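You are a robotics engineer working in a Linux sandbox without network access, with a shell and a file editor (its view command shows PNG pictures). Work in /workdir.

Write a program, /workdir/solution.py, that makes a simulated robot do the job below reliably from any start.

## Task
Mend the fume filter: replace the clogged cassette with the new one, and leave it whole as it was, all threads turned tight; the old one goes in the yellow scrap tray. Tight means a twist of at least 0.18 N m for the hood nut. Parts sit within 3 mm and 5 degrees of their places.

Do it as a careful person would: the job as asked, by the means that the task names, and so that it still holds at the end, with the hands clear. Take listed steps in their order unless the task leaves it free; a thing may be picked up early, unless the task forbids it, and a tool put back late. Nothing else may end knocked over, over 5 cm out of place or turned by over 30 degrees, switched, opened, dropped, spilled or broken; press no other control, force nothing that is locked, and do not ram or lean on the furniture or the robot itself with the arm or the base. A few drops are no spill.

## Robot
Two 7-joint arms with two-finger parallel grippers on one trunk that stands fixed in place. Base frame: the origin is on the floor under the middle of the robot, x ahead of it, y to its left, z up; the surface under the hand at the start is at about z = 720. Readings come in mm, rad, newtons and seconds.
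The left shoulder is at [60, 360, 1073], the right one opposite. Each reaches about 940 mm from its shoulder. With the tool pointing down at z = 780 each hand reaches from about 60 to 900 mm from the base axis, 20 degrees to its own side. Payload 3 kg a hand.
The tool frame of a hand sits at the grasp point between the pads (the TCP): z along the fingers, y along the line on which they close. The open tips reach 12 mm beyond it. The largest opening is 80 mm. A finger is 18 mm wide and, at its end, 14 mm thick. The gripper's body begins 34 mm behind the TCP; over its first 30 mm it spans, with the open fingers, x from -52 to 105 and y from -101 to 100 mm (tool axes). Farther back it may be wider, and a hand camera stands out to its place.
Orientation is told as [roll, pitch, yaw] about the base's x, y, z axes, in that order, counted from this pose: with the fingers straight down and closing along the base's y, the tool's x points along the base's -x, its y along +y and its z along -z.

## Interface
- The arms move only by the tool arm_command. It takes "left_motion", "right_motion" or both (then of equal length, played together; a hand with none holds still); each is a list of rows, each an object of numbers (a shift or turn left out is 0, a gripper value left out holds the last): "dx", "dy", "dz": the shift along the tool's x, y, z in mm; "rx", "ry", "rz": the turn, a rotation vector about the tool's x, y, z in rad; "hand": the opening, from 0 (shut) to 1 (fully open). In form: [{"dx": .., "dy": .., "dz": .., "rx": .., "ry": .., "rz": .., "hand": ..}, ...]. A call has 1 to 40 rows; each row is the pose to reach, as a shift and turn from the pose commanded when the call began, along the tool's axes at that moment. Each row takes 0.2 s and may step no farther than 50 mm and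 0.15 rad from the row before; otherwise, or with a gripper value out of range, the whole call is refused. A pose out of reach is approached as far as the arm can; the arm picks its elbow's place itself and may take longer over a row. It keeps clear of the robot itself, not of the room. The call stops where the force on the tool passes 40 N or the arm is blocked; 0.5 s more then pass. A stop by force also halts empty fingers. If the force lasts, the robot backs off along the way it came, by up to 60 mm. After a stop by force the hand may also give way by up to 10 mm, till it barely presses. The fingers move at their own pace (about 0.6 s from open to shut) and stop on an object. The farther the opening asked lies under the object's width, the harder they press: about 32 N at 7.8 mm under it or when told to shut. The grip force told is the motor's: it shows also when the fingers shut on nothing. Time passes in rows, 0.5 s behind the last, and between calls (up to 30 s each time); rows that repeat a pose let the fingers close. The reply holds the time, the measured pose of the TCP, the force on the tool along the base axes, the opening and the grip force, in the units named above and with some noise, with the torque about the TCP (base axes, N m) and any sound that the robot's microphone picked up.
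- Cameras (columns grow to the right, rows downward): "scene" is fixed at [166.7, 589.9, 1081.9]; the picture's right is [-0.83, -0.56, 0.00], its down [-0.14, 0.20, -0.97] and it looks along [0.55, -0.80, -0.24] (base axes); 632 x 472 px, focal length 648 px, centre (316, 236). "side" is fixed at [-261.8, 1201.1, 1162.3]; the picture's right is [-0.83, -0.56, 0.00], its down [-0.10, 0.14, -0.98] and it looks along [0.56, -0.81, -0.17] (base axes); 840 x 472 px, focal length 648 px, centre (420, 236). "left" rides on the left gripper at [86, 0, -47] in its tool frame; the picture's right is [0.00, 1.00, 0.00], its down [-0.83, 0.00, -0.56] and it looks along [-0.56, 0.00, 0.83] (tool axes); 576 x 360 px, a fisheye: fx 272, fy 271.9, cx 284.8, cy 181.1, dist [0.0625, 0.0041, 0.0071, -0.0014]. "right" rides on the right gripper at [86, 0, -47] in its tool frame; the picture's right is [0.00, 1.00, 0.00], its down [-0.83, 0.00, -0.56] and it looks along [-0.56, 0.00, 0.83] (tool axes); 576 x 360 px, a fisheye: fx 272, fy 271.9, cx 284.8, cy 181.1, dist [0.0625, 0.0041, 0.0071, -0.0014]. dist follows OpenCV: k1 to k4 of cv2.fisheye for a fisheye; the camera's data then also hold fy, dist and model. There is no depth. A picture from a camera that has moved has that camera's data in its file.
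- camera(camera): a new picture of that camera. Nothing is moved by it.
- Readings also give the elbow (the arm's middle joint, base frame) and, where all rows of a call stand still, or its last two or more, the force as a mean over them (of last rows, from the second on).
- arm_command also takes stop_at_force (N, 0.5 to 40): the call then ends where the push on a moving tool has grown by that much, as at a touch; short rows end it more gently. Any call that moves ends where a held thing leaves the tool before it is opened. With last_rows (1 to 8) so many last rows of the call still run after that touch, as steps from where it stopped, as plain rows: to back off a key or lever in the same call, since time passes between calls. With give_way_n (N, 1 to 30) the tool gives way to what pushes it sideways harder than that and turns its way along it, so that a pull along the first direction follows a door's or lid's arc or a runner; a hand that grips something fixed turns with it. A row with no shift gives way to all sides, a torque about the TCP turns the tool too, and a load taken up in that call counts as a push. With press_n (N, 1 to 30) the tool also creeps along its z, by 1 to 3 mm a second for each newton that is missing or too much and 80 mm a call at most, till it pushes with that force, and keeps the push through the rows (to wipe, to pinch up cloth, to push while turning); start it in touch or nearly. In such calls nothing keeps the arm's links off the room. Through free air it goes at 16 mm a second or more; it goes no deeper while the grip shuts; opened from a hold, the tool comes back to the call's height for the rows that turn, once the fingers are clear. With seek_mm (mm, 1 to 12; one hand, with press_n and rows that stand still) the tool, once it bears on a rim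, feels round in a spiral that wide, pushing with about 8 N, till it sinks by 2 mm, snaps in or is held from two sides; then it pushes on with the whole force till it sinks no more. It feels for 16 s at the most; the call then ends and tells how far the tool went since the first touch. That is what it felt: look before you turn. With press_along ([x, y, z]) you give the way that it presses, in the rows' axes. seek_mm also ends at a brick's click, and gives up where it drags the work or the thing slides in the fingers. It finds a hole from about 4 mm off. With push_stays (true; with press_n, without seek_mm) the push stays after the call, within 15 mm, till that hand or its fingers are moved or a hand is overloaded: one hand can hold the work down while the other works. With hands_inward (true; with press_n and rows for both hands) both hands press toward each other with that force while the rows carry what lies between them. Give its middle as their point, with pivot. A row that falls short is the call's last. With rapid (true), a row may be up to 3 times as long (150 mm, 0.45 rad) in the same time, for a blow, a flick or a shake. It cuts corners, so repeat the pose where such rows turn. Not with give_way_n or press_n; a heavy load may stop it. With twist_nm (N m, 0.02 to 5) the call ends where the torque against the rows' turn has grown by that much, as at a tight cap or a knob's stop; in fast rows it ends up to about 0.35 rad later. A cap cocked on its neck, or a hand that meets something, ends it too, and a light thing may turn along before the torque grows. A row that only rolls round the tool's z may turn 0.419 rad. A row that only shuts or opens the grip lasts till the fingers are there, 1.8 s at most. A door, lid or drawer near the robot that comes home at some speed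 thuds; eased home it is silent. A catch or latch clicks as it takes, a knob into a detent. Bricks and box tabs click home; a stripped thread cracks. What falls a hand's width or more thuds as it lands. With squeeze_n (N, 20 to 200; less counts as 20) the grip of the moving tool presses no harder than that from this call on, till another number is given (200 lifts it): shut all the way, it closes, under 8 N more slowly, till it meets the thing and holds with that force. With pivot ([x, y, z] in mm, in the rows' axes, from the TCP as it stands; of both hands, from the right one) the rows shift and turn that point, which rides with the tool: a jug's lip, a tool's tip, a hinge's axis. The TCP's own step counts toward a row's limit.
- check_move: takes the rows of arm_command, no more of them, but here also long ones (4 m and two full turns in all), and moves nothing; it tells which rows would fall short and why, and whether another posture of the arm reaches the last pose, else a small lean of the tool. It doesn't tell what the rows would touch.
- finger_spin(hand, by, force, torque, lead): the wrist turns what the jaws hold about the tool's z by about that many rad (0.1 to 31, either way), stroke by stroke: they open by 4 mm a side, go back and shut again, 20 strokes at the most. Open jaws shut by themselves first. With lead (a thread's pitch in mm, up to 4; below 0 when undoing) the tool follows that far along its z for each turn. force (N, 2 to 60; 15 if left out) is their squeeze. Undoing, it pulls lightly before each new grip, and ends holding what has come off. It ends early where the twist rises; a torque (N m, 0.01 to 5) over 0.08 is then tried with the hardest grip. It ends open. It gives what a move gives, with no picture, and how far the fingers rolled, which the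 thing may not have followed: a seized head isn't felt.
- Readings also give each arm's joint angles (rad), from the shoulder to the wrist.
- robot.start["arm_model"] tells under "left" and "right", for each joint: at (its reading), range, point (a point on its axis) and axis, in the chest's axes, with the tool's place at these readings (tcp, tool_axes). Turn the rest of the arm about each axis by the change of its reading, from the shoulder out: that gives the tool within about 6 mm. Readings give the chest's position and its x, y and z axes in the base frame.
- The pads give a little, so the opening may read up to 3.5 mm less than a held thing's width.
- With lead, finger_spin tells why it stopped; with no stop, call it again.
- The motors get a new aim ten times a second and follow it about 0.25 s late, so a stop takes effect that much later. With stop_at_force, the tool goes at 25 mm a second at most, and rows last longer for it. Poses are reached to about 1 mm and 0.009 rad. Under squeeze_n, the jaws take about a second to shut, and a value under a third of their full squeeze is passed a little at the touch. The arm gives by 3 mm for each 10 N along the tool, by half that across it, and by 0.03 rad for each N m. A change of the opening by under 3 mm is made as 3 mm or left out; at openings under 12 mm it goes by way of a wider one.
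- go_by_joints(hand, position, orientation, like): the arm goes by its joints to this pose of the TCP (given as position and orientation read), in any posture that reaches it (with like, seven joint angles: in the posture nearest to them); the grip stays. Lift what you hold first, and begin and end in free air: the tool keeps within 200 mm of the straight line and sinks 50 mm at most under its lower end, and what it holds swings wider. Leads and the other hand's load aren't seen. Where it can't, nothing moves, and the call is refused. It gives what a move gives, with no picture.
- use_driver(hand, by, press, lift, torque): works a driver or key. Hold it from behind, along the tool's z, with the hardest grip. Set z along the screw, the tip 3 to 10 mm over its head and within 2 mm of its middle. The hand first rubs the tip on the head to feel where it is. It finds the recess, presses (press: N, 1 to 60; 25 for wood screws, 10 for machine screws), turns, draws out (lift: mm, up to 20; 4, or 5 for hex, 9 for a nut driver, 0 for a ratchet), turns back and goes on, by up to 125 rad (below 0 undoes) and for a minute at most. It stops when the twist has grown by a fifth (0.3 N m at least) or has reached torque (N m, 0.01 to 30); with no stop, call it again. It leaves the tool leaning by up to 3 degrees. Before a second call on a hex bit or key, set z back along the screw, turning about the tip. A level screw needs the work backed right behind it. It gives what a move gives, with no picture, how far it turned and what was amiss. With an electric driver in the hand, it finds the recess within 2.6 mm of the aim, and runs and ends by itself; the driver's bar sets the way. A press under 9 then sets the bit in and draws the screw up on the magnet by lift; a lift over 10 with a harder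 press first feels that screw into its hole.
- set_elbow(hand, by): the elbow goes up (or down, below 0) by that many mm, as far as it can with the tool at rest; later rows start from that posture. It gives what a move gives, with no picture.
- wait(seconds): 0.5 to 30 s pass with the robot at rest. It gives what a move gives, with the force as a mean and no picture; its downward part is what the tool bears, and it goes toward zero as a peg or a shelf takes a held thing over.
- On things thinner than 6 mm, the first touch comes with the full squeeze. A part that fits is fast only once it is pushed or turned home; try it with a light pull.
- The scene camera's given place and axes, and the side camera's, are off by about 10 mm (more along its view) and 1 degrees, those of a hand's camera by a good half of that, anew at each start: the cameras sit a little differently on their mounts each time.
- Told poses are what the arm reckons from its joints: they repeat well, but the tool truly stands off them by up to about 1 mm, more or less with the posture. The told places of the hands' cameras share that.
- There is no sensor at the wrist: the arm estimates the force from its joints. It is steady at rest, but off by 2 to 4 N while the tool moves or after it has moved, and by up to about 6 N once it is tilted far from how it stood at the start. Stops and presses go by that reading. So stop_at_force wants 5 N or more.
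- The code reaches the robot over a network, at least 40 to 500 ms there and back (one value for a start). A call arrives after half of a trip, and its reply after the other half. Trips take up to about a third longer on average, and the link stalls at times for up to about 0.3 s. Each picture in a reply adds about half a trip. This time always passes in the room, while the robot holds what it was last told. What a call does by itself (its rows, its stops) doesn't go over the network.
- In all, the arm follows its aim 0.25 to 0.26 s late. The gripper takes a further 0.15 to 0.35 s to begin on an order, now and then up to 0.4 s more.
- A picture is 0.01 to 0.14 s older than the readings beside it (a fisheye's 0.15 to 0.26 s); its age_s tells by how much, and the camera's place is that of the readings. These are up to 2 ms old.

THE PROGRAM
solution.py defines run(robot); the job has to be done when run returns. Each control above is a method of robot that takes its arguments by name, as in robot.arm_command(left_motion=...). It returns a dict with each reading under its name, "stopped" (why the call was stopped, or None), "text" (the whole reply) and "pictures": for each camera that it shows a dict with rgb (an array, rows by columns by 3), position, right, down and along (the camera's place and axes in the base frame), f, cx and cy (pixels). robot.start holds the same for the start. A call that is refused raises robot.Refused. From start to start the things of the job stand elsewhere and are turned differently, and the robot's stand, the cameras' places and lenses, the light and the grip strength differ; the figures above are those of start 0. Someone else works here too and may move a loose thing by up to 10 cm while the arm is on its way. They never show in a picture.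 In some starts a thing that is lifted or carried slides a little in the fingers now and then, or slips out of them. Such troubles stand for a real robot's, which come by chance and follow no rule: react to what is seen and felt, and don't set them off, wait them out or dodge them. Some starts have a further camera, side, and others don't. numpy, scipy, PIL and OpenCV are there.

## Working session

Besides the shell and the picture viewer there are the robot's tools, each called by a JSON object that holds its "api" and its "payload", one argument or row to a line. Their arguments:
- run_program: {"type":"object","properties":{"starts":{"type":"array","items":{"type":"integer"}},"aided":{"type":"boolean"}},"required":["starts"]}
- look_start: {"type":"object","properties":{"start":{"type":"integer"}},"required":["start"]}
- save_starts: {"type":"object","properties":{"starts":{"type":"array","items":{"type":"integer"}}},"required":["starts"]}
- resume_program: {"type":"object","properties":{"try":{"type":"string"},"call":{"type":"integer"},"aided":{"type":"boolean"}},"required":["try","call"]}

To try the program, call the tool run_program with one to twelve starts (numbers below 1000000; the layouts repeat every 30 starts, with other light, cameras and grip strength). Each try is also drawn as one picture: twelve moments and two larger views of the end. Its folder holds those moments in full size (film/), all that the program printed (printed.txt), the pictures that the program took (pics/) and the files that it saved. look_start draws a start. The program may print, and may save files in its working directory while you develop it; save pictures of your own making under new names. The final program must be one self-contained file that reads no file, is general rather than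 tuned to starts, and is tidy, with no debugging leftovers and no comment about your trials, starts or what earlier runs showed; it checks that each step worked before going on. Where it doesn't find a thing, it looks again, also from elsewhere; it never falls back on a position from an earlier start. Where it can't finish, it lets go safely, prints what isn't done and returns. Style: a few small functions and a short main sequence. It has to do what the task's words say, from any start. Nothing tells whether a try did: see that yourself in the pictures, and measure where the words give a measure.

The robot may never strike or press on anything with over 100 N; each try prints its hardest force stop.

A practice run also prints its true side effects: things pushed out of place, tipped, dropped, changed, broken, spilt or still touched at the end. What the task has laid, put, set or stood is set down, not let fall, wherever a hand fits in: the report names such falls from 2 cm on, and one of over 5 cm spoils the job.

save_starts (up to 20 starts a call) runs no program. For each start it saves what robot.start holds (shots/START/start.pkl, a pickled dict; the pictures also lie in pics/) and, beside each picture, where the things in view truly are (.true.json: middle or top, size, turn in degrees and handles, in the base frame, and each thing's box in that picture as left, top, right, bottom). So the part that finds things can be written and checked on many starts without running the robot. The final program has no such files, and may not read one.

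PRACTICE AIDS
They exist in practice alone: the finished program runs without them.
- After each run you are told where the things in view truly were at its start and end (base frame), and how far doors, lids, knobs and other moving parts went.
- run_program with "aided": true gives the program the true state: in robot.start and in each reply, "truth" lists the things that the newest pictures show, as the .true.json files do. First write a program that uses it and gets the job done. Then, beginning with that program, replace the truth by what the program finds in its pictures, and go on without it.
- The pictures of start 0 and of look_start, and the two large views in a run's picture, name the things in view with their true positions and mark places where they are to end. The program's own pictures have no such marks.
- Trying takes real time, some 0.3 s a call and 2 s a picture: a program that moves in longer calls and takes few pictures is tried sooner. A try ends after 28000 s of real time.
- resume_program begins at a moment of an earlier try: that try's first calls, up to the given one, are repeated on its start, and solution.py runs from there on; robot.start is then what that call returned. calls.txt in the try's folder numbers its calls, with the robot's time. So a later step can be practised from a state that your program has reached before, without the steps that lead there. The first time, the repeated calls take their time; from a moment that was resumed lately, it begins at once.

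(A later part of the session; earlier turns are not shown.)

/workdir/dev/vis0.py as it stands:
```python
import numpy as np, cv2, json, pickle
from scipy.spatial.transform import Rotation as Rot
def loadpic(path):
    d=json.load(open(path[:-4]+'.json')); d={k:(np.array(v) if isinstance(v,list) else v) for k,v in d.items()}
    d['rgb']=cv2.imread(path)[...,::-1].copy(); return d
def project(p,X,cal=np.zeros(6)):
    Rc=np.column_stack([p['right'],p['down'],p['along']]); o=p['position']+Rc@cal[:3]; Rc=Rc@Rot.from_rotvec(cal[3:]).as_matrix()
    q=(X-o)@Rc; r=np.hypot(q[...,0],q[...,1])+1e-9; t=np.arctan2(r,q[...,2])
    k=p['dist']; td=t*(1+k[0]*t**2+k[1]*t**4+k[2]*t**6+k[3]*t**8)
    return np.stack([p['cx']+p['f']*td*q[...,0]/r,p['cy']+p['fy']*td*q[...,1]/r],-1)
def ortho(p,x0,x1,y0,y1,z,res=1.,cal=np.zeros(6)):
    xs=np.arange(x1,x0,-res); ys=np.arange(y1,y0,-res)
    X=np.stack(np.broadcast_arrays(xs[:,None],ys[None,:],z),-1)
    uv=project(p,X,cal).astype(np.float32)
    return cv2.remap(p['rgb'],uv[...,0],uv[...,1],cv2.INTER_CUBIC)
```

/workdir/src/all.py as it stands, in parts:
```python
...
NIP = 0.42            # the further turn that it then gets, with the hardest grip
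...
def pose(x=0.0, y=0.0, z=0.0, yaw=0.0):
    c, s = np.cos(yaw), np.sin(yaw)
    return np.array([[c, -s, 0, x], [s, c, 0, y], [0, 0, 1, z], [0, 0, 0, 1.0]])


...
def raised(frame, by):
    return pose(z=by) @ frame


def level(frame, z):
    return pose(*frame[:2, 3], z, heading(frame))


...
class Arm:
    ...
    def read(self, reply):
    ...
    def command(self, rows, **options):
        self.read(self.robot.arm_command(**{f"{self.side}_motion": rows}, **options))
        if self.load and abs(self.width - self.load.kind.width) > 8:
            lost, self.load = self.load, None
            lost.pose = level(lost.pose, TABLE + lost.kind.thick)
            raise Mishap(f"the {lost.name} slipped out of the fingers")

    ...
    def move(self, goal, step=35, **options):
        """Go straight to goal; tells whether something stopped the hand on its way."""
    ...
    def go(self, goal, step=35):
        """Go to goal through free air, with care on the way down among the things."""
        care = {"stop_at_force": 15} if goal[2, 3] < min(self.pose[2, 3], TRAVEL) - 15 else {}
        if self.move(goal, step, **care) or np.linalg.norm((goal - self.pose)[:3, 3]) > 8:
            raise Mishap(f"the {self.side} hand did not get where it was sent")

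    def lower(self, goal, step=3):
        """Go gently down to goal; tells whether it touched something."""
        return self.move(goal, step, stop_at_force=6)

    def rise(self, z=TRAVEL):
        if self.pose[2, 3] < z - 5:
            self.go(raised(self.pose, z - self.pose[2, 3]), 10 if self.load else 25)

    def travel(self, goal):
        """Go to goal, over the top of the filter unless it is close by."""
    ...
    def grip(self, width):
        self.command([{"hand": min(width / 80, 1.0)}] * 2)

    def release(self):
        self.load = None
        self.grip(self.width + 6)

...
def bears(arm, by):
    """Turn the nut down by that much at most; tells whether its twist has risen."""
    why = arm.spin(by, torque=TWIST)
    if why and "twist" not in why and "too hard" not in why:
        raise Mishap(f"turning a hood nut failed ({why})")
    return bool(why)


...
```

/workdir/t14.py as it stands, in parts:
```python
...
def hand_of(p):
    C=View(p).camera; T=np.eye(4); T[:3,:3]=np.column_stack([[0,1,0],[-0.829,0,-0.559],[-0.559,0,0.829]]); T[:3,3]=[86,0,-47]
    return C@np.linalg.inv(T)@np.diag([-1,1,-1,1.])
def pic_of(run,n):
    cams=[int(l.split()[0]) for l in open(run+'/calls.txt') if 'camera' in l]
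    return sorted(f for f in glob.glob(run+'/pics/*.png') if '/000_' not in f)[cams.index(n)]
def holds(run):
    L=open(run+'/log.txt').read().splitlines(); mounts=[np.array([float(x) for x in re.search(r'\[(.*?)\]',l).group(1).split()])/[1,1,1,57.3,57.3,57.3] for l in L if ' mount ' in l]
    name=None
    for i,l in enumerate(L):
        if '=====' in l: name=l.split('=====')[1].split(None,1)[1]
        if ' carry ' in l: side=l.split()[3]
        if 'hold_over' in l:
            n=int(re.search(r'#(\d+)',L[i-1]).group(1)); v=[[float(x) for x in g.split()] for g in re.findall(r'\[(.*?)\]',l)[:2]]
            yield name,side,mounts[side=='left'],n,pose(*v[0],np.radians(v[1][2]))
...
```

```bash
cd /workdir; ls dev; awk '$1>=332' runs/021_start131/calls.txt | cut -c1-200 | sed 's/arm_command/ac/' | tr '\n' ';'; echo; ls runs/021_start131/pics | grep png | tail -15; grep -h "spin" runs/020_start5[457]/log.txt | cut -c1-200 | tail -45
```

```text
cal.pkl
drop.py
e1.py
e2.py
e3.py
e4.py
e5.py
e6.py
e7.py
e8.py
e9.py
exp_twist.py
hooks.py
lib0.py
src_v1
src_v2
src_v3
vis0.py
332 1025.2 s ac;333 1030.7 s ac;334 1031.8 s ac;335 1033.1 s ac;336 1034.6 s ac;337 1036.7 s ac;338 1103.1 s finger_spin;339 1108.6 s ac;340 1111.3 s ac;341 1174.7 s finger_spin;342 1180.2 s ac;343 1181.1 s ac;344 1182.6 s ac;345 1184.0 s ac;346 1186.2 s ac;347 1200.4 s finger_spin;348 1229.5 s finger_spin;349 1231.0 s ac;350 1232.1 s ac;351 1233.3 s wait;352 1233.4 s camera;353 1235.7 s ac;354 1237.1 s ac;355 1238.6 s ac;356 1240.5 s ac;357 1285.0 s finger_spin;358 1287.3 s ac;359 1288.8 s ac;360 1290.3 s ac;361 1292.2 s ac;362 1308.9 s finger_spin;363 1310.4 s ac;364 1311.5 s ac;365 1312.7 s wait;366 1312.9 s camera;367 1315.8 s ac;368 1317.2 s ac;369 1318.7 s ac;370 1320.7 s ac;371 1346.7 s finger_spin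;372 1348.2 s ac;373 1349.2 s ac;374 1350.4 s wait;375 1350.6 s camera;376 1354.6 s ac;377 1355.9 s ac;378 1357.4 s ac;379 1359.3 s ac;380 1389.7 s finger_spin;381 1393.6 s ac;382 1395.1 s ac;383 1396.6 s ac;384 1399.2 s ac;385 1405.7 s finger_spin;386 1423.2 s finger_spin;387 1424.7 s ac;388 1425.8 s ac;389 1427.0 s wait;390 1427.2 s camera;391 1432.8 s ac;392 1434.1 s ac;393 1435.6 s ac;394 1437.7 s ac;395 1483.0 s finger_spin;396 1486.3 s ac;397 1487.8 s ac;398 1489.3 s ac;399 1491.2 s ac;400 1504.6 s finger_spin;401 1523.8 s finger_spin;402 1527.2 s ac;403 1528.7 s ac;404 1530.2 s ac;405 1533.2 s ac;406 1549.5 s finger_spin;407 1551.0 s ac;408 1552.1 s ac;409 1553.3 s wait;410 1553.5 s camera;411 1555.8 s ac;412 1557.2 s ac;413 1558.5 s ac;414 1560.4 s ac;415 1582.2 s finger_spin;416 1583.1 s ac;417 1584.5 s ac;418 1586.0 s ac;419 1587.9 s ac;420 1610.3 s finger_spin;421 1612.0 s ac;422 1613.1 s ac;423 1614.3 s wait;424 1614.5 s camera;425 1616.9 s ac;426 1618.2 s ac;427 1619.5 s ac;428 1621.7 s ac;429 1667.0 s finger_spin;430 1668.3 s ac;431 1669.8 s ac;432 1671.2 s ac;433 1673.0 s ac;434 1686.5 s finger_spin;435 1688.5 s finger_spin;436 1689.9 s ac;437 1691.0 s ac;438 1692.2 s wait;439 1692.4 s camera;440 1695.6 s ac;441 1697.0 s ac;442 1698.2 s ac;443 1700.3 s ac;444 1742.7 s finger_spin;445 1744.0 s ac;446 1745.1 s ac;447 1748.8 s ac;448 1750.1 s ac;449 1751.0 s ac;
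300_left.png
306_left.png
315_left.png
321_left.png
327_left.png
336_left.png
348_left.png
358_left.png
387_left.png
403_left.png
412_left.png
428_left.png
449_left.png
464_left.png
480_left.png
 158.1 #54   spin -31 rolled -15.01 6  [775.4 85.2 856.2][-0.2 0.0 80.2] [(50, 848), (-90, 845)] 
 236.4 #57   spin -31 rolled -15.882 6  [775.3 84.6 859.3][-0.5 0.4 90.1] [(-121, 850), (-90, 845)] 
 284.4 #60   spin -31 rolled -9.425 4 it has come off its thread and is still  [775.2 85.5 865.9][-0.6 0.4 90.1] [(59, 856), (-90, 845)] 
 402.2 #84   spin -31 rolled -15.551 7  [775.7 -45.3 854.8][0.5 -0.5 -129.4] [(-121, 727), (81, 848)] 
 480.1 #87   spin -31 rolled -15.533 6  [774.9 -46.1 856.8][0.6 0.1 -139.0] [(-121, 727), (-109, 850)] 
 527.9 #90   spin -31 rolled -9.425 4 it has come off its thread and is still  [775.8 -45.5 863.3][0.3 0.3 -138.9] [(-121, 727), (71, 857)] 
1022.9 #311   spin 31 rolled 19.722 7  [775.4 84.9 851.6][-0.1 -0.4 128.6] [(69, 848), (156, 851)] 
1095.8 #314   spin 31 rolled 16.057 7 the twist at the wrist rose to the torqu [774.3 84.3 850.9][0.2 0.6 -172.5] [(-142, 845), (156, 851)] 
1120.2 #320   spin 0.6 rolled 0.332 2 the twist at the wrist rose to the torqu [774.7 85.3 854.2][-0.4 -0.4 -44.9] [(-164, 845), (156, 851)] 
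1202.8 #329   spin 31 rolled 18.85 7  [775.3 -45.4 851.3][0.6 0.5 -91.0] [(-163, 845), (150, 848)] 
1282.0 #332   spin 31 rolled 16.493 8 the twist at the wrist rose to the torqu [774.9 -46.4 851.2][-0.1 -0.3 75.6] [(-163, 845), (-104, 845)] 
1299.5 #337   spin 0.6 rolled 0.017 2 the twist at the wrist rose to the torqu [775.5 -45.2 854.2][-0.1 0.1 64.2] [(-163, 845), (-116, 845)] 
1328.6 #346   spin 31 rolled 0.227 2 the twist at the wrist rose to the torqu [775.1 85.4 854.6][0.1 -0.4 -72.2] [(-163, 845), (-116, 845)] 
1348.6 #351   spin 0.6 rolled 0.332 2 the twist at the wrist rose to the torqu [775.8 86.1 854.2][0.2 0.2 -109.7] [(-164, 845), (-116, 845)] 
 159.3 #54   spin -31 rolled -15.184 6  [775.1 135.5 855.2][0.6 -0.5 90.3] [(60, 848), (-90, 845)] 
 235.1 #57   spin -31 rolled -15.708 6  [775.1 136.4 857.9][0.1 0.4 90.9] [(-120, 850), (-90, 845)] 
 281.8 #60   spin -31 rolled -9.425 4 it has come off its thread and is still  [774.3 136.1 863.9][-0.6 0.7 90.9] [(60, 856), (-90, 845)] 
 384.6 #83   spin -31 rolled -15.01 6  [774.7 3.8 855.6][-0.1 -0.3 81.5] [(-121, 727), (51, 848)] 
 459.8 #86   spin -31 rolled -15.533 6  [774.8 3.2 857.8][0.5 0.0 73.2] [(-121, 727), (-137, 850)] 
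 506.5 #89   spin -31 rolled -9.425 4 it has come off its thread and is still  [774.8 2.9 864.3][0.7 0.3 73.9] [(-121, 727), (43, 857)] 
 990.1 #304   spin 31 rolled 19.024 7  [775.6 135.4 851.4][0.1 -0.1 139.8] [(141, 848), (125, 851)] 
1067.5 #307   spin 31 rolled 16.842 8 the twist at the wrist rose to the torqu [775.0 135.6 851.1][0.1 0.5 -55.4] [(-116, 845), (125, 851)] 
1085.2 #312   spin 0.6 rolled 0.017 2 the twist at the wrist rose to the torqu [774.3 136.5 853.3][-0.2 0.2 -55.4] [(-139, 845), (125, 851)] 
1159.4 #320   spin 31 rolled 19.548 7  [775.2 3.6 852.0][0.1 0.1 139.7] [(-139, 845), (81, 848)] 
1237.4 #323   spin 31 rolled 16.476 8 the twist at the wrist rose to the torqu [775.4 3.2 851.5][0.0 0.3 -57.1] [(-139, 845), (-147, 845)] 
1256.6 #328   spin 0.6 rolled 0.157 2 the twist at the wrist rose to the torqu [774.5 4.2 853.6][0.0 0.3 -36.4] [(-139, 845), (-157, 845)] 
1277.8 #336   spin 31 rolled 0.0 2 the twist at the wrist rose to the torqu [774.7 136.3 854.1][0.0 0.1 -59.9] [(-139, 845), (-157, 845)] 
1294.7 #341   spin 0.6 rolled 0.017 2 the twist at the wrist rose to the torqu [775.0 136.6 854.1][0.0 0.1 -84.5] [(-140, 845), (-157, 845)] 
 179.2 #54   spin -31 rolled -15.202 7  [724.8 86.1 855.9][0.1 0.5 90.5] [(61, 848), (-90, 845)] 
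 257.2 #57   spin -31 rolled -15.708 6  [725.0 85.7 858.4][-0.8 0.8 91.0] [(-119, 850), (-90, 845)] 
 305.5 #60   spin -31 rolled -9.425 4 it has come off its thread and is still  [724.7 86.0 864.9][-0.4 0.2 91.3] [(61, 857), (-90, 845)] 
 417.3 #83   spin -31 rolled -15.533 6  [724.8 -45.8 855.1][0.7 0.2 -129.4] [(-30, 727), (80, 848)] 
 495.2 #86   spin -31 rolled -15.708 6  [725.0 -45.9 858.8][-0.2 0.7 -129.6] [(-30, 727), (-100, 850)] 
 543.6 #89   spin -31 rolled -9.425 4 it has come off its thread and is still  [724.5 -45.6 865.9][-0.4 0.4 -129.3] [(-30, 727), (81, 857)] 
1050.2 #284   spin 31 rolled 18.85 7  [725.0 86.1 851.6][0.5 0.1 119.1] [(-180, 848), (157, 851)] 
1130.7 #287   spin 31 rolled 17.191 8 the twist at the wrist rose to the torqu [725.1 85.3 850.2][0.1 -0.8 -97.8] [(-98, 845), (157, 851)] 
1151.2 #292   spin 0.6 rolled 0.017 2 the twist at the wrist rose to the torqu [724.9 86.7 853.7][-0.0 -0.2 -85.6] [(-115, 845), (157, 851)] 
1236.3 #301   spin 31 rolled 19.897 7  [725.0 -45.6 851.3][-0.8 -0.1 -89.9] [(-115, 845), (92, 848)] 
1307.7 #304   spin 31 rolled 15.464 7 the twist at the wrist rose to the torqu [724.7 -45.8 852.1][0.3 -0.3 4.5] [(-115, 845), (-116, 845)] 
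1330.6 #309   spin 0.6 rolled 0.035 2 the twist at the wrist rose to the torqu [724.2 -45.0 854.2][0.0 -0.5 120.3] [(-115, 845), (-139, 845)] 
1360.9 #318   spin 31 rolled 0.017 2 the twist at the wrist rose to the torqu [724.8 86.1 854.9][0.0 -0.3 -60.6] [(-115, 845), (-139, 845)] 
1379.7 #323   spin 0.6 rolled 0.017 2 the twist at the wrist rose to the torqu [725.2 86.9 854.2][0.1 0.1 -85.0] [(-115, 845), (-139, 845)] 
```

```bash
cd /workdir; cat > t20.py <<'EOF'
exec(open('t14.py').read().split("def holds")[0])
run='runs/021_start131'
cams=[int(l.split()[0]) for l in open(run+'/calls.txt') if 'camera' in l]
fs=sorted(f for f in glob.glob(run+'/pics/*.png') if '/000_' not in f)
print(len(cams),len(fs))
ims=[]
for c,f in list(zip(cams,fs))[-12:]:
    p=loadpic(f); H=hand_of(p); print(c,f,np.round(H[:3,3],1),np.round(np.degrees(Rotation.from_matrix(H[:3,:3]).as_euler('xyz')),1))
    im=p['rgb'][:,100:476].copy(); cv2.putText(im,str(c),(5,20),0,0.7,(255,255,0),2); ims.append(im)
out=np.vstack([np.hstack(ims[i:i+4]) for i in (0,4,8)])
cv2.imwrite('/tmp/a.png',out[...,::-1])
EOF
python3 t20.py; sed -n 1,3p runs/021_start131/calls.txt; sed -n 52,62p runs/021_start131/calls.txt
```

```text
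60 60
290 runs/021_start131/pics/321_left.png [774.8  68.3 914.7] [  0.   -0.1 -90. ]
295 runs/021_start131/pics/327_left.png [620.   74.8 790.3] [ -0.2  -0.3 -89.6]
304 runs/021_start131/pics/336_left.png [775.3   2.4 879.3] [  0.1  -0.2 -60. ]
316 runs/021_start131/pics/348_left.png [690.5 347.5 790.2] [ -0.1  -0.2 -59.6]
325 runs/021_start131/pics/358_left.png [774.6 133.9 878.9] [  0.3  -0.3 -60. ]
352 runs/021_start131/pics/387_left.png [774.9 133.4 900.1] [ -0.1  -0.2 -89.5]
366 runs/021_start131/pics/403_left.png [774.6 134.7 900.5] [ 1.000e-01 -5.000e-01 -1.166e+02]
375 runs/021_start131/pics/412_left.png [775.2 134.5 900.6] [-3.000e-01 -1.000e-01 -1.498e+02]
390 runs/021_start131/pics/428_left.png [775.4 135.2 900.3] [ -0.   -0.7 149.2]
410 runs/021_start131/pics/449_left.png [775.2 133.6 899.7] [ -0.3  -0.2 -99.8]
424 runs/021_start131/pics/464_left.png [775.3 132.1 899.7] [-1.000e-01  6.000e-01 -1.007e+02]
439 runs/021_start131/pics/480_left.png [773.9 133.3 899.8] [  -0.2    0.2 -122.3]
1 1.1 s wait
2 1.3 s camera
3 5.6 s arm_command
52 94.5 s arm_command
53 95.9 s arm_command
54 169.1 s finger_spin
55 170.5 s arm_command
56 171.9 s arm_command
57 246.7 s finger_spin
58 248.2 s arm_command
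59 249.6 s arm_command
60 293.6 s finger_spin
61 295.1 s arm_command
62 300.2 s arm_command
```

View /tmp/a.png

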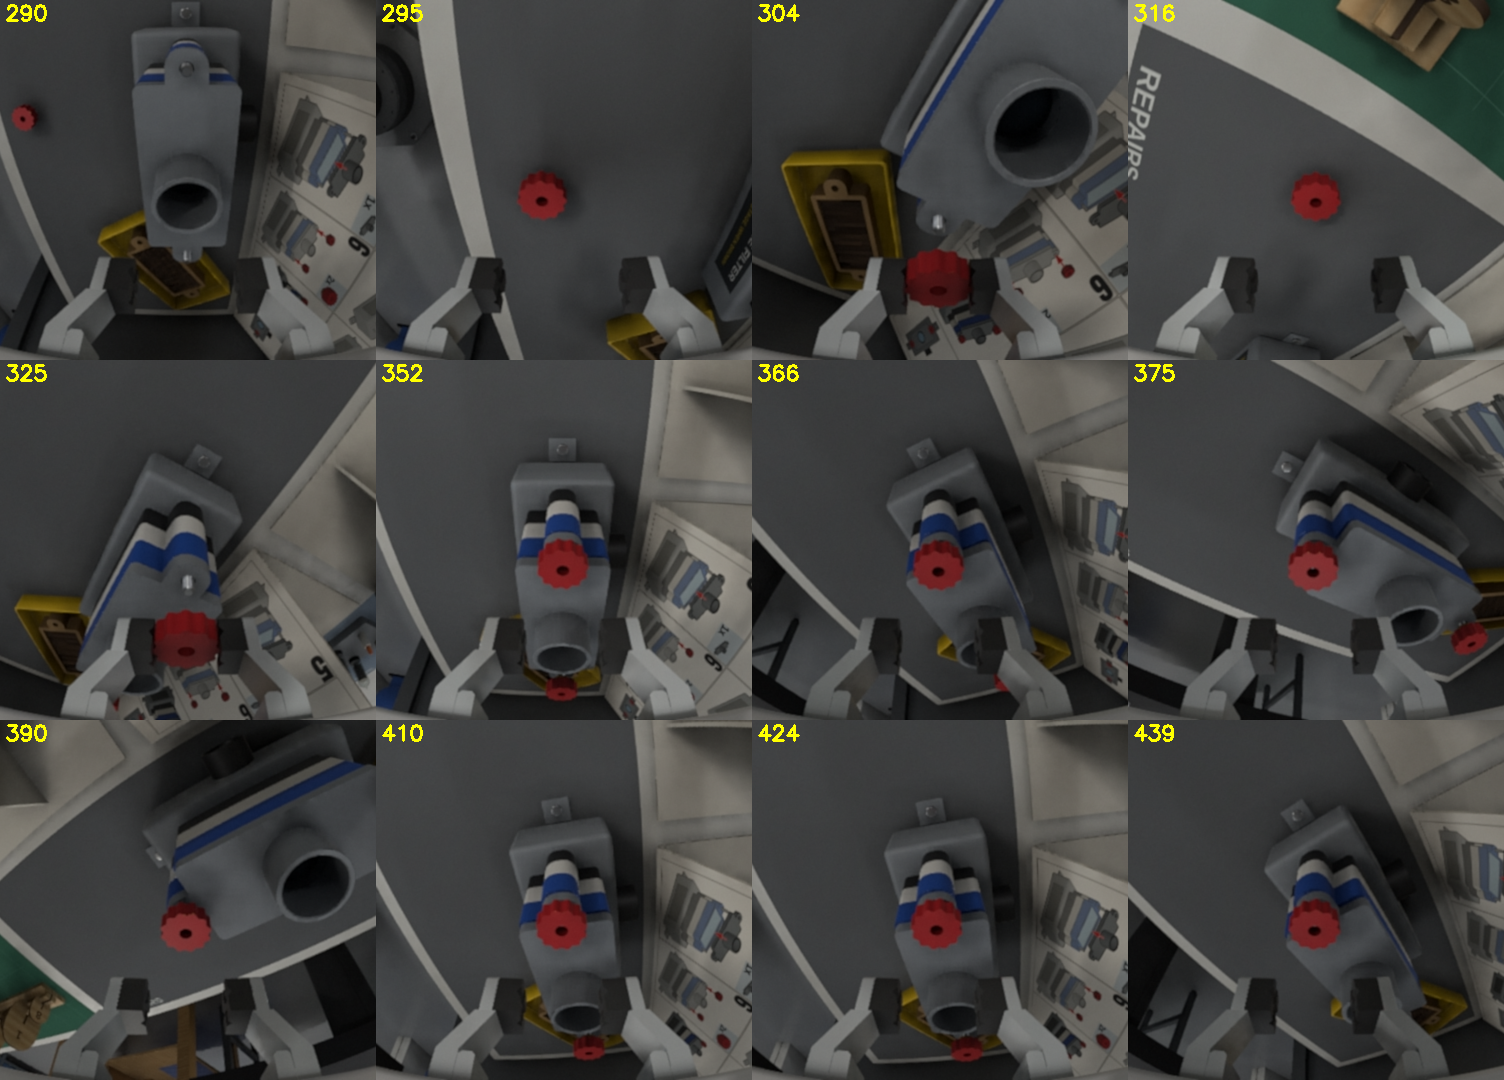

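```bash
cd /workdir; cp solution.py dev/final_v3.py; cat dev/exp_twist.py | head -60; cat > dev/exp_131.py <<'EOF'

def run(robot):
    class R:
        start = robot.start; Refused = robot.Refused
        def __getattr__(s, n):
            def f(**k):
                r = getattr(robot, n)(**k)
                nuts = [(round(t["yaw"],1), t["centre"][2]) for t in r.get("truth", []) if t.get("name") == "hood nut"]
                if n == "finger_spin":
                    print(n, k, "\n   ", " | ".join(l for l in r["text"].splitlines() if not l.startswith(("right", "chest", "left_elbow", "left_joint"))), nuts)
                else:
                    print(n, r["stopped"], r["left_position"], r["left_orientation"], r["left_wrist_force"], r["left_moment"], r["left_grip_width"], r["left_grasp_force"], nuts)
                return r
            return f
    arm = Arm(R(), "left")
    hand = level(arm.pose, 854)
    print(np.round(hand, 2))
    try:
        for _ in range(4):
            down = bears(arm, 31)
            arm.go(hand)
            if down:
                arm.grip(0)
                arm.move(hand @ pose(yaw=-NIP))
                arm.release()
                if bears(arm, 0.6):
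                    print("done"); break
    except Mishap as e:
        print(e)
EOF
cat src/all.py dev/exp_131.py > solution.py
```

```text
def run(robot):
    robot=_Robot(robot); bench=Bench(robot)
    nuts = bench.find(bench.arms[1], BOTH_NUTS, [raised(bench.filter, 133)], 450)
    bench.filter=level(nuts,TABLE)
    arm=bench.nearest(bench.filter); bench.calibrate(arm); bench.filter=arm.filter
    rnd=np.random.default_rng(int(abs(arm.mount[0])*1000))
    for t in bench.things[:5]: t.pose=arm.filter@t.seat
    bench.things=bench.things[:5]
    def yaws():
        c=[t for t in _state["truth"] if t.get("name")=="hood nut"]; return [int(t["yaw"]) for t in sorted(c,key=lambda t:-t["centre"][1])]
    def sp(by,**k):
        r=arm.read(robot.finger_spin(hand=arm.side,by=by,**k))
        _p("SP %.1f"%by,k.get("torque"),yaws(),"rolled",r["fingers rolled"],"strokes",r["strokes"],arm.stopped,_f((arm.pose-hand)[:3,3]), "CRACK" if "crack" in r["text"] else "")
    hands=[]
    for nut in bench.nuts:
        hand=nut.pose@bench.way(arm,nut,nut.pose,nut.pose[None]).grip; hands.append(hand)
        arm.travel(raised(hand,50)); arm.grip(49); arm.view(); arm.lower(hand,5)
        sp(-rnd.uniform(2.6,5.2),force=30,lead=-1.0); arm.rise()
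    for hand in hands:
        arm.travel(raised(hand,50)); arm.grip(49); arm.view(); arm.lower(hand,5)
        sp(31,force=30,lead=1.0,torque=0.3)
        w=arm.wrist; arm.grip(0); g=_state["reply"][arm.side+"_grasp_force"]
        arm.command([{"rz":0.07*i} for i in range(1,7)],twist_nm=0.25); _p("NIP",yaws(),"wrist",w,arm.wrist,"grip",g,arm.stopped,_ft(arm))
        arm.grip(39)
        sp(0.6,force=30,torque=0.25)
        arm.rise(); _p("UP",yaws())
    robot.wait(seconds=10); arm.view(); _p("LATER",yaws())
```

{"api": "resume_program", "payload": {
  "try": "021_start131",
  "call": 340,
  "aided": true
}}

```text
start 131: the program ran to its end; ended at 1217 s after 9 calls; force stops 0; side effects: none; picture: runs/022_start131/film.png
truly, at the start (base frame, mm): carbon cassette middle [775.0, 70.0, 780.0], turned -90.0 degrees; new cassette middle [748.0, 282.0, 730.0], turned -2.0 degrees; fleece cassette middle [775.0, 70.0, 820.0], turned -90.0 degrees; inlet hood middle [775.0, 70.0, 847.0], turned -90.0 degrees; hood nut middle [775.0, 136.0, 845.0], turned -90.0 degrees; hood nut middle [775.0, 4.0, 845.0], turned -90.0 degrees; clogged cassette middle [775.0, 70.0, 800.0], turned -90.0 degrees; yellow scrap tray top [752.0, -142.0, 724.0], turned -60.0 degrees; yellow scrap tray middle [752.0, -142.0, 732.0], turned -60.0 degrees; vacuum former sheet frame middle [705.0, -630.0, 1023.0], slid to 190.0 (shut 0.0, open 190.0)
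truly, at the end (base frame, mm): carbon cassette middle [775.0, 70.0, 780.0], turned -90.0 degrees; new cassette middle [775.0, 69.0, 800.0], turned -90.0 degrees; fleece cassette middle [776.0, 70.0, 820.0], turned -90.0 degrees; inlet hood middle [775.0, 69.0, 847.0], turned -90.0 degrees; hood nut middle [775.0, 136.0, 845.0], turned 118.0 degrees; hood nut middle [775.0, 4.0, 851.0], turned 157.0 degrees; clogged cassette middle [750.0, -142.0, 734.0], turned -60.0 degrees; yellow scrap tray top [752.0, -142.0, 724.0], turned -60.0 degrees; leaflet middle [961.0, 350.0, 853.0], turned 90.0 degrees; leaflet middle [959.0, -95.0, 853.0], turned -90.0 degrees; yellow scrap tray middle [752.0, -142.0, 732.0], turned -60.0 degrees; dot lamp middle [1099.0, 80.0, 748.0], turned 90.0 degrees; whale rib middle [674.0, 458.0, 750.0], turned -90.0 degrees; digit tube middle [1099.0, 30.0, 759.0], turned 105.0 degrees; whale rib middle [675.0, 494.0, 770.0], turned -90.0 degrees; tube holder middle [1125.0, 5.0, 727.0], turned 90.0 degrees
truly, parts that move: vacuum former sheet frame slides from 0 (shut) to 190 (open) mm: 190 at the start, 190 to 190 on the way, 190 at the end
[[  1.   -0.    0.  775.2]
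 [  0.    1.    0.  136.3]
 [  0.    0.    1.  854. ]
 [  0.    0.    0.    1. ]]
finger_spin {'hand': 'left', 'by': 31, 'force': 30, 'torque': 0.25} 
    time_s: 1177.6 | left_position: [775.2, 135.8, 850.7] | left_orientation: [0.003, 0.0, 2.525] | left_wrist_force: [-0.4, -1.1, -1.8] | left_mean force: [-0.61, -1.01, -1.62] | left_moment: [0.08, -0.14, -0.1] | left_grip_width: 40.3 | left_grasp_force: 0.0 | fingers rolled: 16.546 | strokes: 7 [(-159.0, 845.0), (157.0, 851.0)]
arm_command None [775.2, 136.6, 854.2] [0.001, -0.002, -0.935] [-0.1, 0.0, -1.7] [-0.08, -0.06, -0.07] 40.3 0.1 [(-177.0, 845.0), (157.0, 851.0)]
arm_command None [775.0, 135.9, 853.4] [-0.002, 0.0, 0.004] [0.6, 0.3, -1.3] [-0.04, 0.02, -0.19] 40.3 0.0 [(174.0, 845.0), (157.0, 851.0)]
finger_spin {'hand': 'left', 'by': 31, 'force': 30, 'torque': 0.25} 
    time_s: 1198.2 | left_position: [774.3, 136.1, 854.8] | left_orientation: [-0.002, 0.001, -0.223] | left_wrist_force: [-0.2, 0.0, -1.9] | left_mean force: [-0.69, -0.18, -1.82] | left_moment: [0.03, -0.1, -0.02] | left_grip_width: 40.3 | left_grasp_force: 0.1 | fingers rolled: 0.035 | strokes: 2 | stopped: the twist at the wrist rose to the torque asked for [(159.0, 845.0), (157.0, 851.0)]
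arm_command None [775.6, 136.9, 854.1] [-0.004, 0.002, 0.011] [-0.8, -0.4, -2.6] [-0.09, -0.13, -0.08] 40.3 0.2 [(152.0, 845.0), (157.0, 851.0)]
arm_command None [775.3, 135.9, 854.1] [-0.004, 0.002, 0.004] [0.1, -3.1, -1.8] [0.16, 0.01, -0.21] 25.3 38.4 [(149.0, 845.0), (157.0, 851.0)]
arm_command None [776.0, 135.8, 853.5] [0.0, 0.004, -0.413] [-3.9, -4.1, 2.6] [-0.03, -0.18, -0.12] 25.8 38.3 [(141.0, 845.0), (157.0, 851.0)]
arm_command None [775.7, 135.8, 853.6] [0.002, 0.005, -0.412] [-0.8, -0.3, -0.5] [-0.01, -0.08, -0.14] 31.7 0.1 [(135.0, 845.0), (157.0, 851.0)]
finger_spin {'hand': 'left', 'by': 0.6, 'force': 30, 'torque': 0.25} 
    time_s: 1217.0 | left_position: [774.6, 136.4, 859.7] | left_orientation: [0.0, -0.005, -0.59] | left_wrist_force: [-0.4, -1.1, -1.4] | left_mean force: [-0.38, -0.87, -0.88] | left_moment: [0.15, -0.05, -0.05] | left_grip_width: 40.1 | left_grasp_force: 0.0 | fingers rolled: 0.035 | strokes: 2 | stopped: the twist at the wrist rose to the torque asked for [(118.0, 845.0), (157.0, 851.0)]
done
```

```bash
cd /workdir; cat > dev/exp_131b.py <<'EOF'

def run(robot):
    def st(r):
        return " ".join("%s %s y%.1f t%s;" % (t["name"][:6], t["centre"], t["yaw"], t.get("tilt")) for t in r.get("truth", []) if t.get("name") in ("hood nut", "inlet hood", "fleece cassette", "new cassette"))
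    arm = Arm(robot, "left")
    hand = level(arm.pose, 854)
    print([t for t in robot.start.get("truth", []) if t["name"] == "hood nut"])
    for i in range(2):
        r = robot.wait(seconds=3); print(r["time_s"], st(r))
    for i in range(9):
        r = arm.read(robot.finger_spin(hand="left", by=2.0, force=30, torque=0.25))
        print("spin", r["time_s"], r["fingers rolled"], r["strokes"], r["stopped"], r["left_position"], st(r))
        if i >= 6:
            r = robot.wait(seconds=3); print("   wait", r["time_s"], st(r))
        if arm.stopped: break
    arm.rise()
    for i in range(6):
        r = robot.wait(seconds=5); print(r["time_s"], st(r))
    robot.camera(camera="left")
EOF
cat src/all.py dev/exp_131b.py > solution.py
```

```text
(no output)
```

{"api": "resume_program", "payload": {
  "try": "021_start131",
  "call": 340,
  "aided": true
}}

```text
start 131: the program ran to its end; ended at 1354 s after 22 calls; force stops 0; side effects: none; picture: runs/023_start131/film.png
truly, at the start (base frame, mm): carbon cassette middle [775.0, 70.0, 780.0], turned -90.0 degrees; new cassette middle [748.0, 282.0, 730.0], turned -2.0 degrees; fleece cassette middle [775.0, 70.0, 820.0], turned -90.0 degrees; inlet hood middle [775.0, 70.0, 847.0], turned -90.0 degrees; hood nut middle [775.0, 136.0, 845.0], turned -90.0 degrees; hood nut middle [775.0, 4.0, 845.0], turned -90.0 degrees; clogged cassette middle [775.0, 70.0, 800.0], turned -90.0 degrees; yellow scrap tray top [752.0, -142.0, 724.0], turned -60.0 degrees; yellow scrap tray middle [752.0, -142.0, 732.0], turned -60.0 degrees; vacuum former sheet frame middle [705.0, -630.0, 1023.0], slid to 190.0 (shut 0.0, open 190.0)
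truly, at the end (base frame, mm): carbon cassette middle [775.0, 70.0, 780.0], turned -90.0 degrees; new cassette middle [775.0, 69.0, 800.0], turned -90.0 degrees; fleece cassette middle [775.0, 70.0, 820.0], turned -90.0 degrees; inlet hood middle [775.0, 69.0, 847.0], turned -90.0 degrees; hood nut middle [775.0, 136.0, 845.0], turned -136.0 degrees; hood nut middle [775.0, 4.0, 851.0], turned 157.0 degrees; clogged cassette middle [750.0, -142.0, 734.0], turned -60.0 degrees; yellow scrap tray top [752.0, -142.0, 724.0], turned -60.0 degrees; leaflet middle [959.0, -95.0, 853.0], turned -90.0 degrees; leaflet middle [961.0, 350.0, 853.0], turned 90.0 degrees; yellow scrap tray middle [752.0, -142.0, 732.0], turned -60.0 degrees; dot lamp middle [1099.0, 80.0, 748.0], turned 90.0 degrees; whale rib middle [674.0, 458.0, 750.0], turned -90.0 degrees; digit tube middle [1099.0, 30.0, 759.0], turned 105.0 degrees; whale rib middle [675.0, 494.0, 770.0], turned -90.0 degrees; tube holder middle [1125.0, 5.0, 727.0], turned 90.0 degrees
truly, parts that move: vacuum former sheet frame slides from 0 (shut) to 190 (open) mm: 190 at the start, 190 to 190 on the way, 190 at the end
; inlet  [775.0, 70.0, 847.0] y-90.0 t0; hood n [775.0, 136.0, 846.0] y13.0 t0; hood n [775.0, 4.0, 851.0] y157.0 t0;
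   wait 1251.8 new ca [775.0, 69.0, 800.0] y-90.0 t0; fleece [775.0, 70.0, 820.0] y-90.0 t0; inlet  [775.0, 70.0, 847.0] y-90.0 t0; hood n [775.0, 136.0, 846.0] y13.0 t0; hood n [775.0, 4.0, 851.0] y157.0 t0;
spin 1274.2 2.007 3 None [774.6, 136.2, 851.8] new ca [775.0, 69.0, 800.0] y-90.0 t0; fleece [775.0, 70.0, 820.0] y-90.0 t0; inlet  [775.0, 70.0, 847.0] y-90.0 t0; hood n [775.0, 136.0, 845.0] y-104.0 t0; hood n [775.0, 4.0, 851.0] y157.0 t0;
   wait 1277.9 new ca [775.0, 69.0, 800.0] y-90.0 t0; fleece [775.0, 70.0, 820.0] y-90.0 t0; inlet  [775.0, 70.0, 847.0] y-90.0 t0; hood n [775.0, 136.0, 845.0] y-104.0 t0; hood n [775.0, 4.0, 851.0] y157.0 t0;
spin 1314.5 0.559 4 the twist at the wrist rose to the torque asked for [774.5, 136.1, 850.8] new ca [775.0, 69.0, 800.0] y-90.0 t0; fleece [775.0, 70.0, 820.0] y-90.0 t0; inlet  [775.0, 69.0, 847.0] y-90.0 t0; hood n [775.0, 136.0, 845.0] y-136.0 t0; hood n [775.0, 4.0, 851.0] y157.0 t0;
   wait 1318.2 new ca [775.0, 69.0, 800.0] y-90.0 t0; fleece [775.0, 70.0, 820.0] y-90.0 t0; inlet  [775.0, 69.0, 847.0] y-90.0 t0; hood n [775.0, 136.0, 845.0] y-136.0 t0; hood n [775.0, 4.0, 851.0] y157.0 t0;
1324.9 new ca [775.0, 69.0, 800.0] y-90.0 t0; fleece [775.0, 70.0, 820.0] y-90.0 t0; inlet  [775.0, 69.0, 847.0] y-90.0 t0; hood n [775.0, 136.0, 845.0] y-136.0 t0; hood n [775.0, 4.0, 851.0] y157.0 t0;
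1330.6 new ca [775.0, 69.0, 800.0] y-90.0 t0; fleece [775.0, 70.0, 820.0] y-90.0 t0; inlet  [775.0, 69.0, 847.0] y-90.0 t0; hood n [775.0, 136.0, 845.0] y-136.0 t0; hood n [775.0, 4.0, 851.0] y157.0 t0;
1336.3 new ca [775.0, 69.0, 800.0] y-90.0 t0; fleece [775.0, 70.0, 820.0] y-90.0 t0; inlet  [775.0, 69.0, 847.0] y-90.0 t0; hood n [775.0, 136.0, 845.0] y-136.0 t0; hood n [775.0, 4.0, 851.0] y157.0 t0;
1342.0 new ca [775.0, 69.0, 800.0] y-90.0 t0; fleece [775.0, 70.0, 820.0] y-90.0 t0; inlet  [775.0, 69.0, 847.0] y-90.0 t0; hood n [775.0, 136.0, 845.0] y-136.0 t0; hood n [775.0, 4.0, 851.0] y157.0 t0;
1347.7 new ca [775.0, 69.0, 800.0] y-90.0 t0; fleece [775.0, 70.0, 820.0] y-90.0 t0; inlet  [775.0, 69.0, 847.0] y-90.0 t0; hood n [775.0, 136.0, 845.0] y-136.0 t0; hood n [775.0, 4.0, 851.0] y157.0 t0;
1353.4 new ca [775.0, 69.0, 800.0] y-90.0 t0; fleece [775.0, 70.0, 820.0] y-90.0 t0; inlet  [775.0, 69.0, 847.0] y-90.0 t0; hood n [775.0, 136.0, 845.0] y-136.0 t0; hood n [775.0, 4.0, 851.0] y157.0 t0;
```

```bash
cd /workdir; cat > dev/exp_131c.py <<'EOF'

def run(robot):
    def st(r):
        return " ".join("%s z%.1f y%.1f t%s;" % (t["name"][:6], t["centre"][2], t["yaw"], t.get("tilt")) for t in r.get("truth", []) if t.get("name") in ("hood nut", "inlet hood"))
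    arm = Arm(robot, "left")
    r = arm.read(robot.finger_spin(hand="left", by=31, force=30, torque=0.25))
    print("spin", r["time_s"], r["fingers rolled"], r["strokes"], r["stopped"], r["left_position"], st(r))
    print(r["text"][-300:])
    arm.rise()
    for s in [1]*6+[5]*4+[20]*6:
        r = robot.wait(seconds=s); print(r["time_s"], st(r), [l for l in r["text"].splitlines() if "sound" in l])
    print([t for t in r.get("truth", []) if t["name"] == "hood nut"][0])
    robot.camera(camera="left")
EOF
cat src/all.py dev/exp_131c.py > solution.py
```

```text
(no output)
```

{"api": "resume_program", "payload": {
  "try": "021_start131",
  "call": 340,
  "aided": true
}}

```text
start 131: the program ran to its end; ended at 1336 s after 19 calls; force stops 0; side effects: none; picture: runs/024_start131/film.png
truly, at the start (base frame, mm): carbon cassette middle [775.0, 70.0, 780.0], turned -90.0 degrees; new cassette middle [748.0, 282.0, 730.0], turned -2.0 degrees; fleece cassette middle [775.0, 70.0, 820.0], turned -90.0 degrees; inlet hood middle [775.0, 70.0, 847.0], turned -90.0 degrees; hood nut middle [775.0, 136.0, 845.0], turned -90.0 degrees; hood nut middle [775.0, 4.0, 845.0], turned -90.0 degrees; clogged cassette middle [775.0, 70.0, 800.0], turned -90.0 degrees; yellow scrap tray top [752.0, -142.0, 724.0], turned -60.0 degrees; yellow scrap tray middle [752.0, -142.0, 732.0], turned -60.0 degrees; vacuum former sheet frame middle [705.0, -630.0, 1023.0], slid to 190.0 (shut 0.0, open 190.0)
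truly, at the end (base frame, mm): carbon cassette middle [775.0, 70.0, 780.0], turned -90.0 degrees; new cassette middle [775.0, 69.0, 800.0], turned -90.0 degrees; fleece cassette middle [776.0, 70.0, 820.0], turned -90.0 degrees; inlet hood middle [775.0, 69.0, 847.0], turned -90.0 degrees; hood nut middle [775.0, 136.0, 845.0], turned 173.0 degrees; hood nut middle [775.0, 4.0, 851.0], turned 157.0 degrees; clogged cassette middle [750.0, -142.0, 734.0], turned -60.0 degrees; yellow scrap tray top [752.0, -142.0, 724.0], turned -60.0 degrees; leaflet middle [961.0, 350.0, 853.0], turned 90.0 degrees; leaflet middle [959.0, -95.0, 853.0], turned -90.0 degrees; yellow scrap tray middle [752.0, -142.0, 732.0], turned -60.0 degrees; dot lamp middle [1099.0, 80.0, 748.0], turned 90.0 degrees; whale rib middle [674.0, 458.0, 750.0], turned -90.0 degrees; digit tube middle [1099.0, 30.0, 759.0], turned 105.0 degrees; whale rib middle [675.0, 494.0, 770.0], turned -90.0 degrees; tube holder middle [1125.0, 5.0, 727.0], turned 90.0 degrees
truly, parts that move: vacuum former sheet frame slides from 0 (shut) to 190 (open) mm: 190 at the start, 190 to 190 on the way, 190 at the end
spin 1177.6 16.546 7 None [775.2, 135.8, 850.7] inlet  z847.0 y-90.0 t0; hood n z845.0 y-159.0 t0; hood n z851.0 y157.0 t0;
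.05, 0.09]
right_grip_width: 61.4
right_grasp_force: 0.1
right_joint angles: [-0.187, -0.766, 0.185, 2.665, 0.133, 1.239, -0.099]
right_elbow: [-95.0, -315.2, 1357.0]
chest position: [0.2, -0.1, 1073.0]
chest axes: [[1.0, 0.0, 0.0], [0.0, 1.0, 0.0], [0.0, 0.0, 1.0]]
fingers rolled: 16.546
strokes: 7
1180.4 inlet  z847.0 y-90.0 t0; hood n z845.0 y-168.0 t0; hood n z851.0 y157.0 t0; []
1182.1 inlet  z847.0 y-90.0 t0; hood n z845.0 y-175.0 t0; hood n z851.0 y157.0 t0; []
1183.8 inlet  z847.0 y-90.0 t0; hood n z845.0 y180.0 t0; hood n z851.0 y157.0 t0; []
1185.4 inlet  z847.0 y-90.0 t0; hood n z845.0 y174.0 t0; hood n z851.0 y157.0 t0; []
1187.1 inlet  z847.0 y-90.0 t0; hood n z845.0 y173.0 t0; hood n z851.0 y157.0 t0; []
1188.8 inlet  z847.0 y-90.0 t0; hood n z845.0 y173.0 t0; hood n z851.0 y157.0 t0; []
1194.5 inlet  z847.0 y-90.0 t0; hood n z845.0 y173.0 t0; hood n z851.0 y157.0 t0; []
1200.2 inlet  z847.0 y-90.0 t0; hood n z845.0 y173.0 t0; hood n z851.0 y157.0 t0; []
1205.9 inlet  z847.0 y-90.0 t0; hood n z845.0 y173.0 t0; hood n z851.0 y157.0 t0; []
1211.6 inlet  z847.0 y-90.0 t0; hood n z845.0 y173.0 t0; hood n z851.0 y157.0 t0; []
1232.3 inlet  z847.0 y-90.0 t0; hood n z845.0 y173.0 t0; hood n z851.0 y157.0 t0; []
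1252.9 inlet  z847.0 y-90.0 t0; hood n z845.0 y173.0 t0; hood n z851.0 y157.0 t0; []
1273.6 inlet  z847.0 y-90.0 t0; hood n z845.0 y173.0 t0; hood n z851.0 y157.0 t0; []
1294.3 inlet  z847.0 y-90.0 t0; hood n z845.0 y173.0 t0; hood n z851.0 y157.0 t0; []
1315.0 inlet  z847.0 y-90.0 t0; hood n z845.0 y173.0 t0; hood n z851.0 y157.0 t0; []
1335.7 inlet  z847.0 y-90.0 t0; hood n z845.0 y173.0 t0; hood n z851.0 y157.0 t0; []
{'name': 'hood nut', 'centre': [775.0, 136.0, 845.0], 'size': [26.0, 26.0, 15.0], 'yaw': 173.0, 'tilt': 0, 'foot_top_z': [838.0, 853.0]}
```

```bash
cd /workdir; cat > dev/exp_131d.py <<'EOF'

def run(robot):
    def st(r):
        n = sorted([t for t in r.get("truth", []) if t.get("name") == "hood nut"], key=lambda t: -t["centre"][1])
        return " ".join("z%.0f y%.0f;" % (t["centre"][2], t["yaw"]) for t in n)
    arm = Arm(robot, "left")
    hands = [level(arm.pose, 854), pose(775.2, 4.0, 854, 0)]
    def sp(by, torque=0.25, **k):
        r = arm.read(robot.finger_spin(hand="left", by=by, force=30, torque=torque, **k))
        print("spin", by, r["time_s"], r["fingers rolled"], r["strokes"], (r["stopped"] or "")[:30], r["left_position"], st(r))
        return r["stopped"]
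    def w(s, tag):
        r = robot.wait(seconds=s); print(tag, r["time_s"], st(r), r["left_wrist_force"], r["left_moment"], r["left_position"])
    def nip(hand):
        arm.go(hand); arm.grip(0); w(1, " gripped"); arm.move(hand @ pose(yaw=-NIP)); w(1, " nipped"); arm.release(); w(1, " open")
    def to(hand):
        arm.rise(); arm.travel(raised(hand, 40)); arm.grip(49); arm.lower(hand, 5)
    sp(31)
    for i in range(3):
        arm.go(hands[0]); sp(31); nip(hands[0]); sp(0.6)
    to(hands[1])
    for i in range(3):
        if sp(31): break
        arm.go(hands[1])
    nip(hands[1]); sp(0.6)
    to(hands[0])
    for i in range(2):
        arm.go(hands[0]); sp(31); nip(hands[0]); sp(0.6)
    arm.rise(); w(5, "end"); w(5, "end")
EOF
cat src/all.py dev/exp_131d.py > solution.py
```

```text
(no output)
```

{"api": "resume_program", "payload": {
  "try": "021_start131",
  "call": 340,
  "aided": true
}}

```text
start 131: the program ran to its end; ended at 1572 s after 77 calls; force stops 0; side effects: none; picture: runs/025_start131/film.png
truly, at the start (base frame, mm): carbon cassette middle [775.0, 70.0, 780.0], turned -90.0 degrees; new cassette middle [748.0, 282.0, 730.0], turned -2.0 degrees; fleece cassette middle [775.0, 70.0, 820.0], turned -90.0 degrees; inlet hood middle [775.0, 70.0, 847.0], turned -90.0 degrees; hood nut middle [775.0, 136.0, 845.0], turned -90.0 degrees; hood nut middle [775.0, 4.0, 845.0], turned -90.0 degrees; clogged cassette middle [775.0, 70.0, 800.0], turned -90.0 degrees; yellow scrap tray top [752.0, -142.0, 724.0], turned -60.0 degrees; yellow scrap tray middle [752.0, -142.0, 732.0], turned -60.0 degrees; vacuum former sheet frame middle [705.0, -630.0, 1023.0], slid to 190.0 (shut 0.0, open 190.0)
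truly, at the end (base frame, mm): carbon cassette middle [775.0, 69.0, 780.0], turned -90.0 degrees; new cassette middle [775.0, 69.0, 800.0], turned -90.0 degrees; fleece cassette middle [775.0, 71.0, 820.0], turned -90.0 degrees; inlet hood middle [775.0, 69.0, 847.0], turned -90.0 degrees; hood nut middle [775.0, 136.0, 845.0], turned 121.0 degrees; hood nut middle [775.0, 4.0, 845.0], turned -88.0 degrees; clogged cassette middle [750.0, -142.0, 734.0], turned -60.0 degrees; yellow scrap tray top [752.0, -142.0, 724.0], turned -60.0 degrees; leaflet middle [961.0, 350.0, 853.0], turned 90.0 degrees; leaflet middle [959.0, -95.0, 853.0], turned -90.0 degrees; yellow scrap tray middle [752.0, -142.0, 732.0], turned -60.0 degrees; dot lamp middle [1099.0, 80.0, 748.0], turned 90.0 degrees; whale rib middle [674.0, 458.0, 750.0], turned -90.0 degrees; digit tube middle [1099.0, 30.0, 759.0], turned 105.0 degrees; whale rib middle [675.0, 494.0, 770.0], turned -90.0 degrees; dot lamp middle [1151.0, 80.0, 748.0], turned 90.0 degrees
truly, parts that move: vacuum former sheet frame slides from 0 (shut) to 190 (open) mm: 190 at the start, 190 to 190 on the way, 190 at the end
-0.2] [775.2, 136.2, 854.3]
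 nipped 1248.1 z845 y116; z851 y157; [4.2, -0.5, -2.7] [-0.22, -0.08, -0.17] [775.1, 136.2, 854.8]
 open 1251.2 z845 y116; z851 y157; [-0.4, 0.3, -0.7] [0.0, -0.09, -0.09] [774.9, 136.7, 853.8]
spin 0.6 1263.9 0.175 2 the twist at the wrist rose to [774.4, 136.8, 862.4] z845 y116; z851 y157;
spin 31 1278.5 0.035 2 the twist at the wrist rose to [773.7, 136.3, 861.5] z845 y116; z851 y157;
 gripped 1282.7 z845 y117; z851 y157; [-2.5, -1.7, 5.2] [0.24, 0.01, -0.24] [775.5, 136.4, 855.6]
 nipped 1285.9 z845 y116; z851 y157; [-0.8, -0.4, -1.2] [-0.08, 0.1, -0.22] [775.1, 136.4, 855.4]
 open 1289.7 z845 y117; z851 y157; [-1.2, -0.1, -1.6] [-0.09, -0.15, -0.04] [774.8, 136.3, 855.5]
spin 0.6 1303.5 0.593 2  [773.6, 138.7, 864.0] z845 y117; z851 y157;
spin 31 1381.3 19.548 7  [774.9, 4.1, 851.1] z845 y121; z848 y109;
spin 31 1452.4 15.83 7 the twist at the wrist rose to [774.9, 3.9, 851.6] z845 y121; z845 y-71;
 gripped 1460.2 z845 y121; z845 y-71; [-2.9, 1.3, 1.6] [0.14, -0.11, -0.03] [775.5, 4.2, 853.6]
 nipped 1463.4 z845 y121; z845 y-84; [-1.1, -1.0, -1.0] [0.43, -0.1, -0.02] [775.2, 4.2, 853.7]
 open 1466.6 z845 y121; z845 y-85; [-0.5, -0.8, -1.4] [0.13, 0.08, -0.07] [775.2, 4.1, 854.7]
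spin 0.6 1478.8 0.017 2 the twist at the wrist rose to [775.2, 4.0, 854.7] z845 y121; z845 y-88;
spin 31 1499.9 0.0 2 the twist at the wrist rose to [775.7, 136.0, 853.6] z845 y121; z845 y-88;
 gripped 1504.0 z845 y121; z845 y-88; [0.7, -2.7, -1.4] [0.11, -0.02, -0.07] [774.6, 136.2, 853.3]
 nipped 1507.2 z845 y121; z845 y-88; [-0.6, -3.8, -0.9] [0.18, -0.18, -0.07] [775.4, 136.0, 853.8]
 open 1510.3 z845 y121; z845 y-88; [0.4, -0.4, -0.8] [-0.02, -0.09, -0.05] [775.9, 136.8, 854.6]
spin 0.6 1522.6 0.035 2 the twist at the wrist rose to [775.7, 135.7, 854.7] z845 y121; z845 y-88;
spin 31 1536.5 0.035 2 the twist at the wrist rose to [774.9, 136.1, 854.0] z845 y121; z845 y-88;
 gripped 1540.6 z845 y121; z845 y-88; [-1.9, 1.0, -0.1] [-0.26, -0.17, -0.04] [774.9, 136.1, 853.9]
 nipped 1543.7 z845 y121; z845 y-88; [1.1, -1.3, -0.4] [-0.01, -0.11, -0.22] [775.4, 135.7, 853.8]
 open 1546.7 z845 y121; z845 y-88; [0.2, -0.3, -1.2] [-0.07, -0.01, -0.03] [775.5, 136.0, 853.9]
spin 0.6 1559.2 0.017 2 the twist at the wrist rose to [775.2, 135.9, 853.7] z845 y121; z845 y-88;
end 1566.0 z845 y121; z845 y-88; [-0.4, -0.7, -2.5] [0.05, -0.07, -0.09] [775.1, 136.3, 900.1]
end 1571.7 z845 y121; z845 y-88; [-0.5, -0.7, -2.3] [0.07, -0.06, -0.1] [775.1, 136.3, 900.1]
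```

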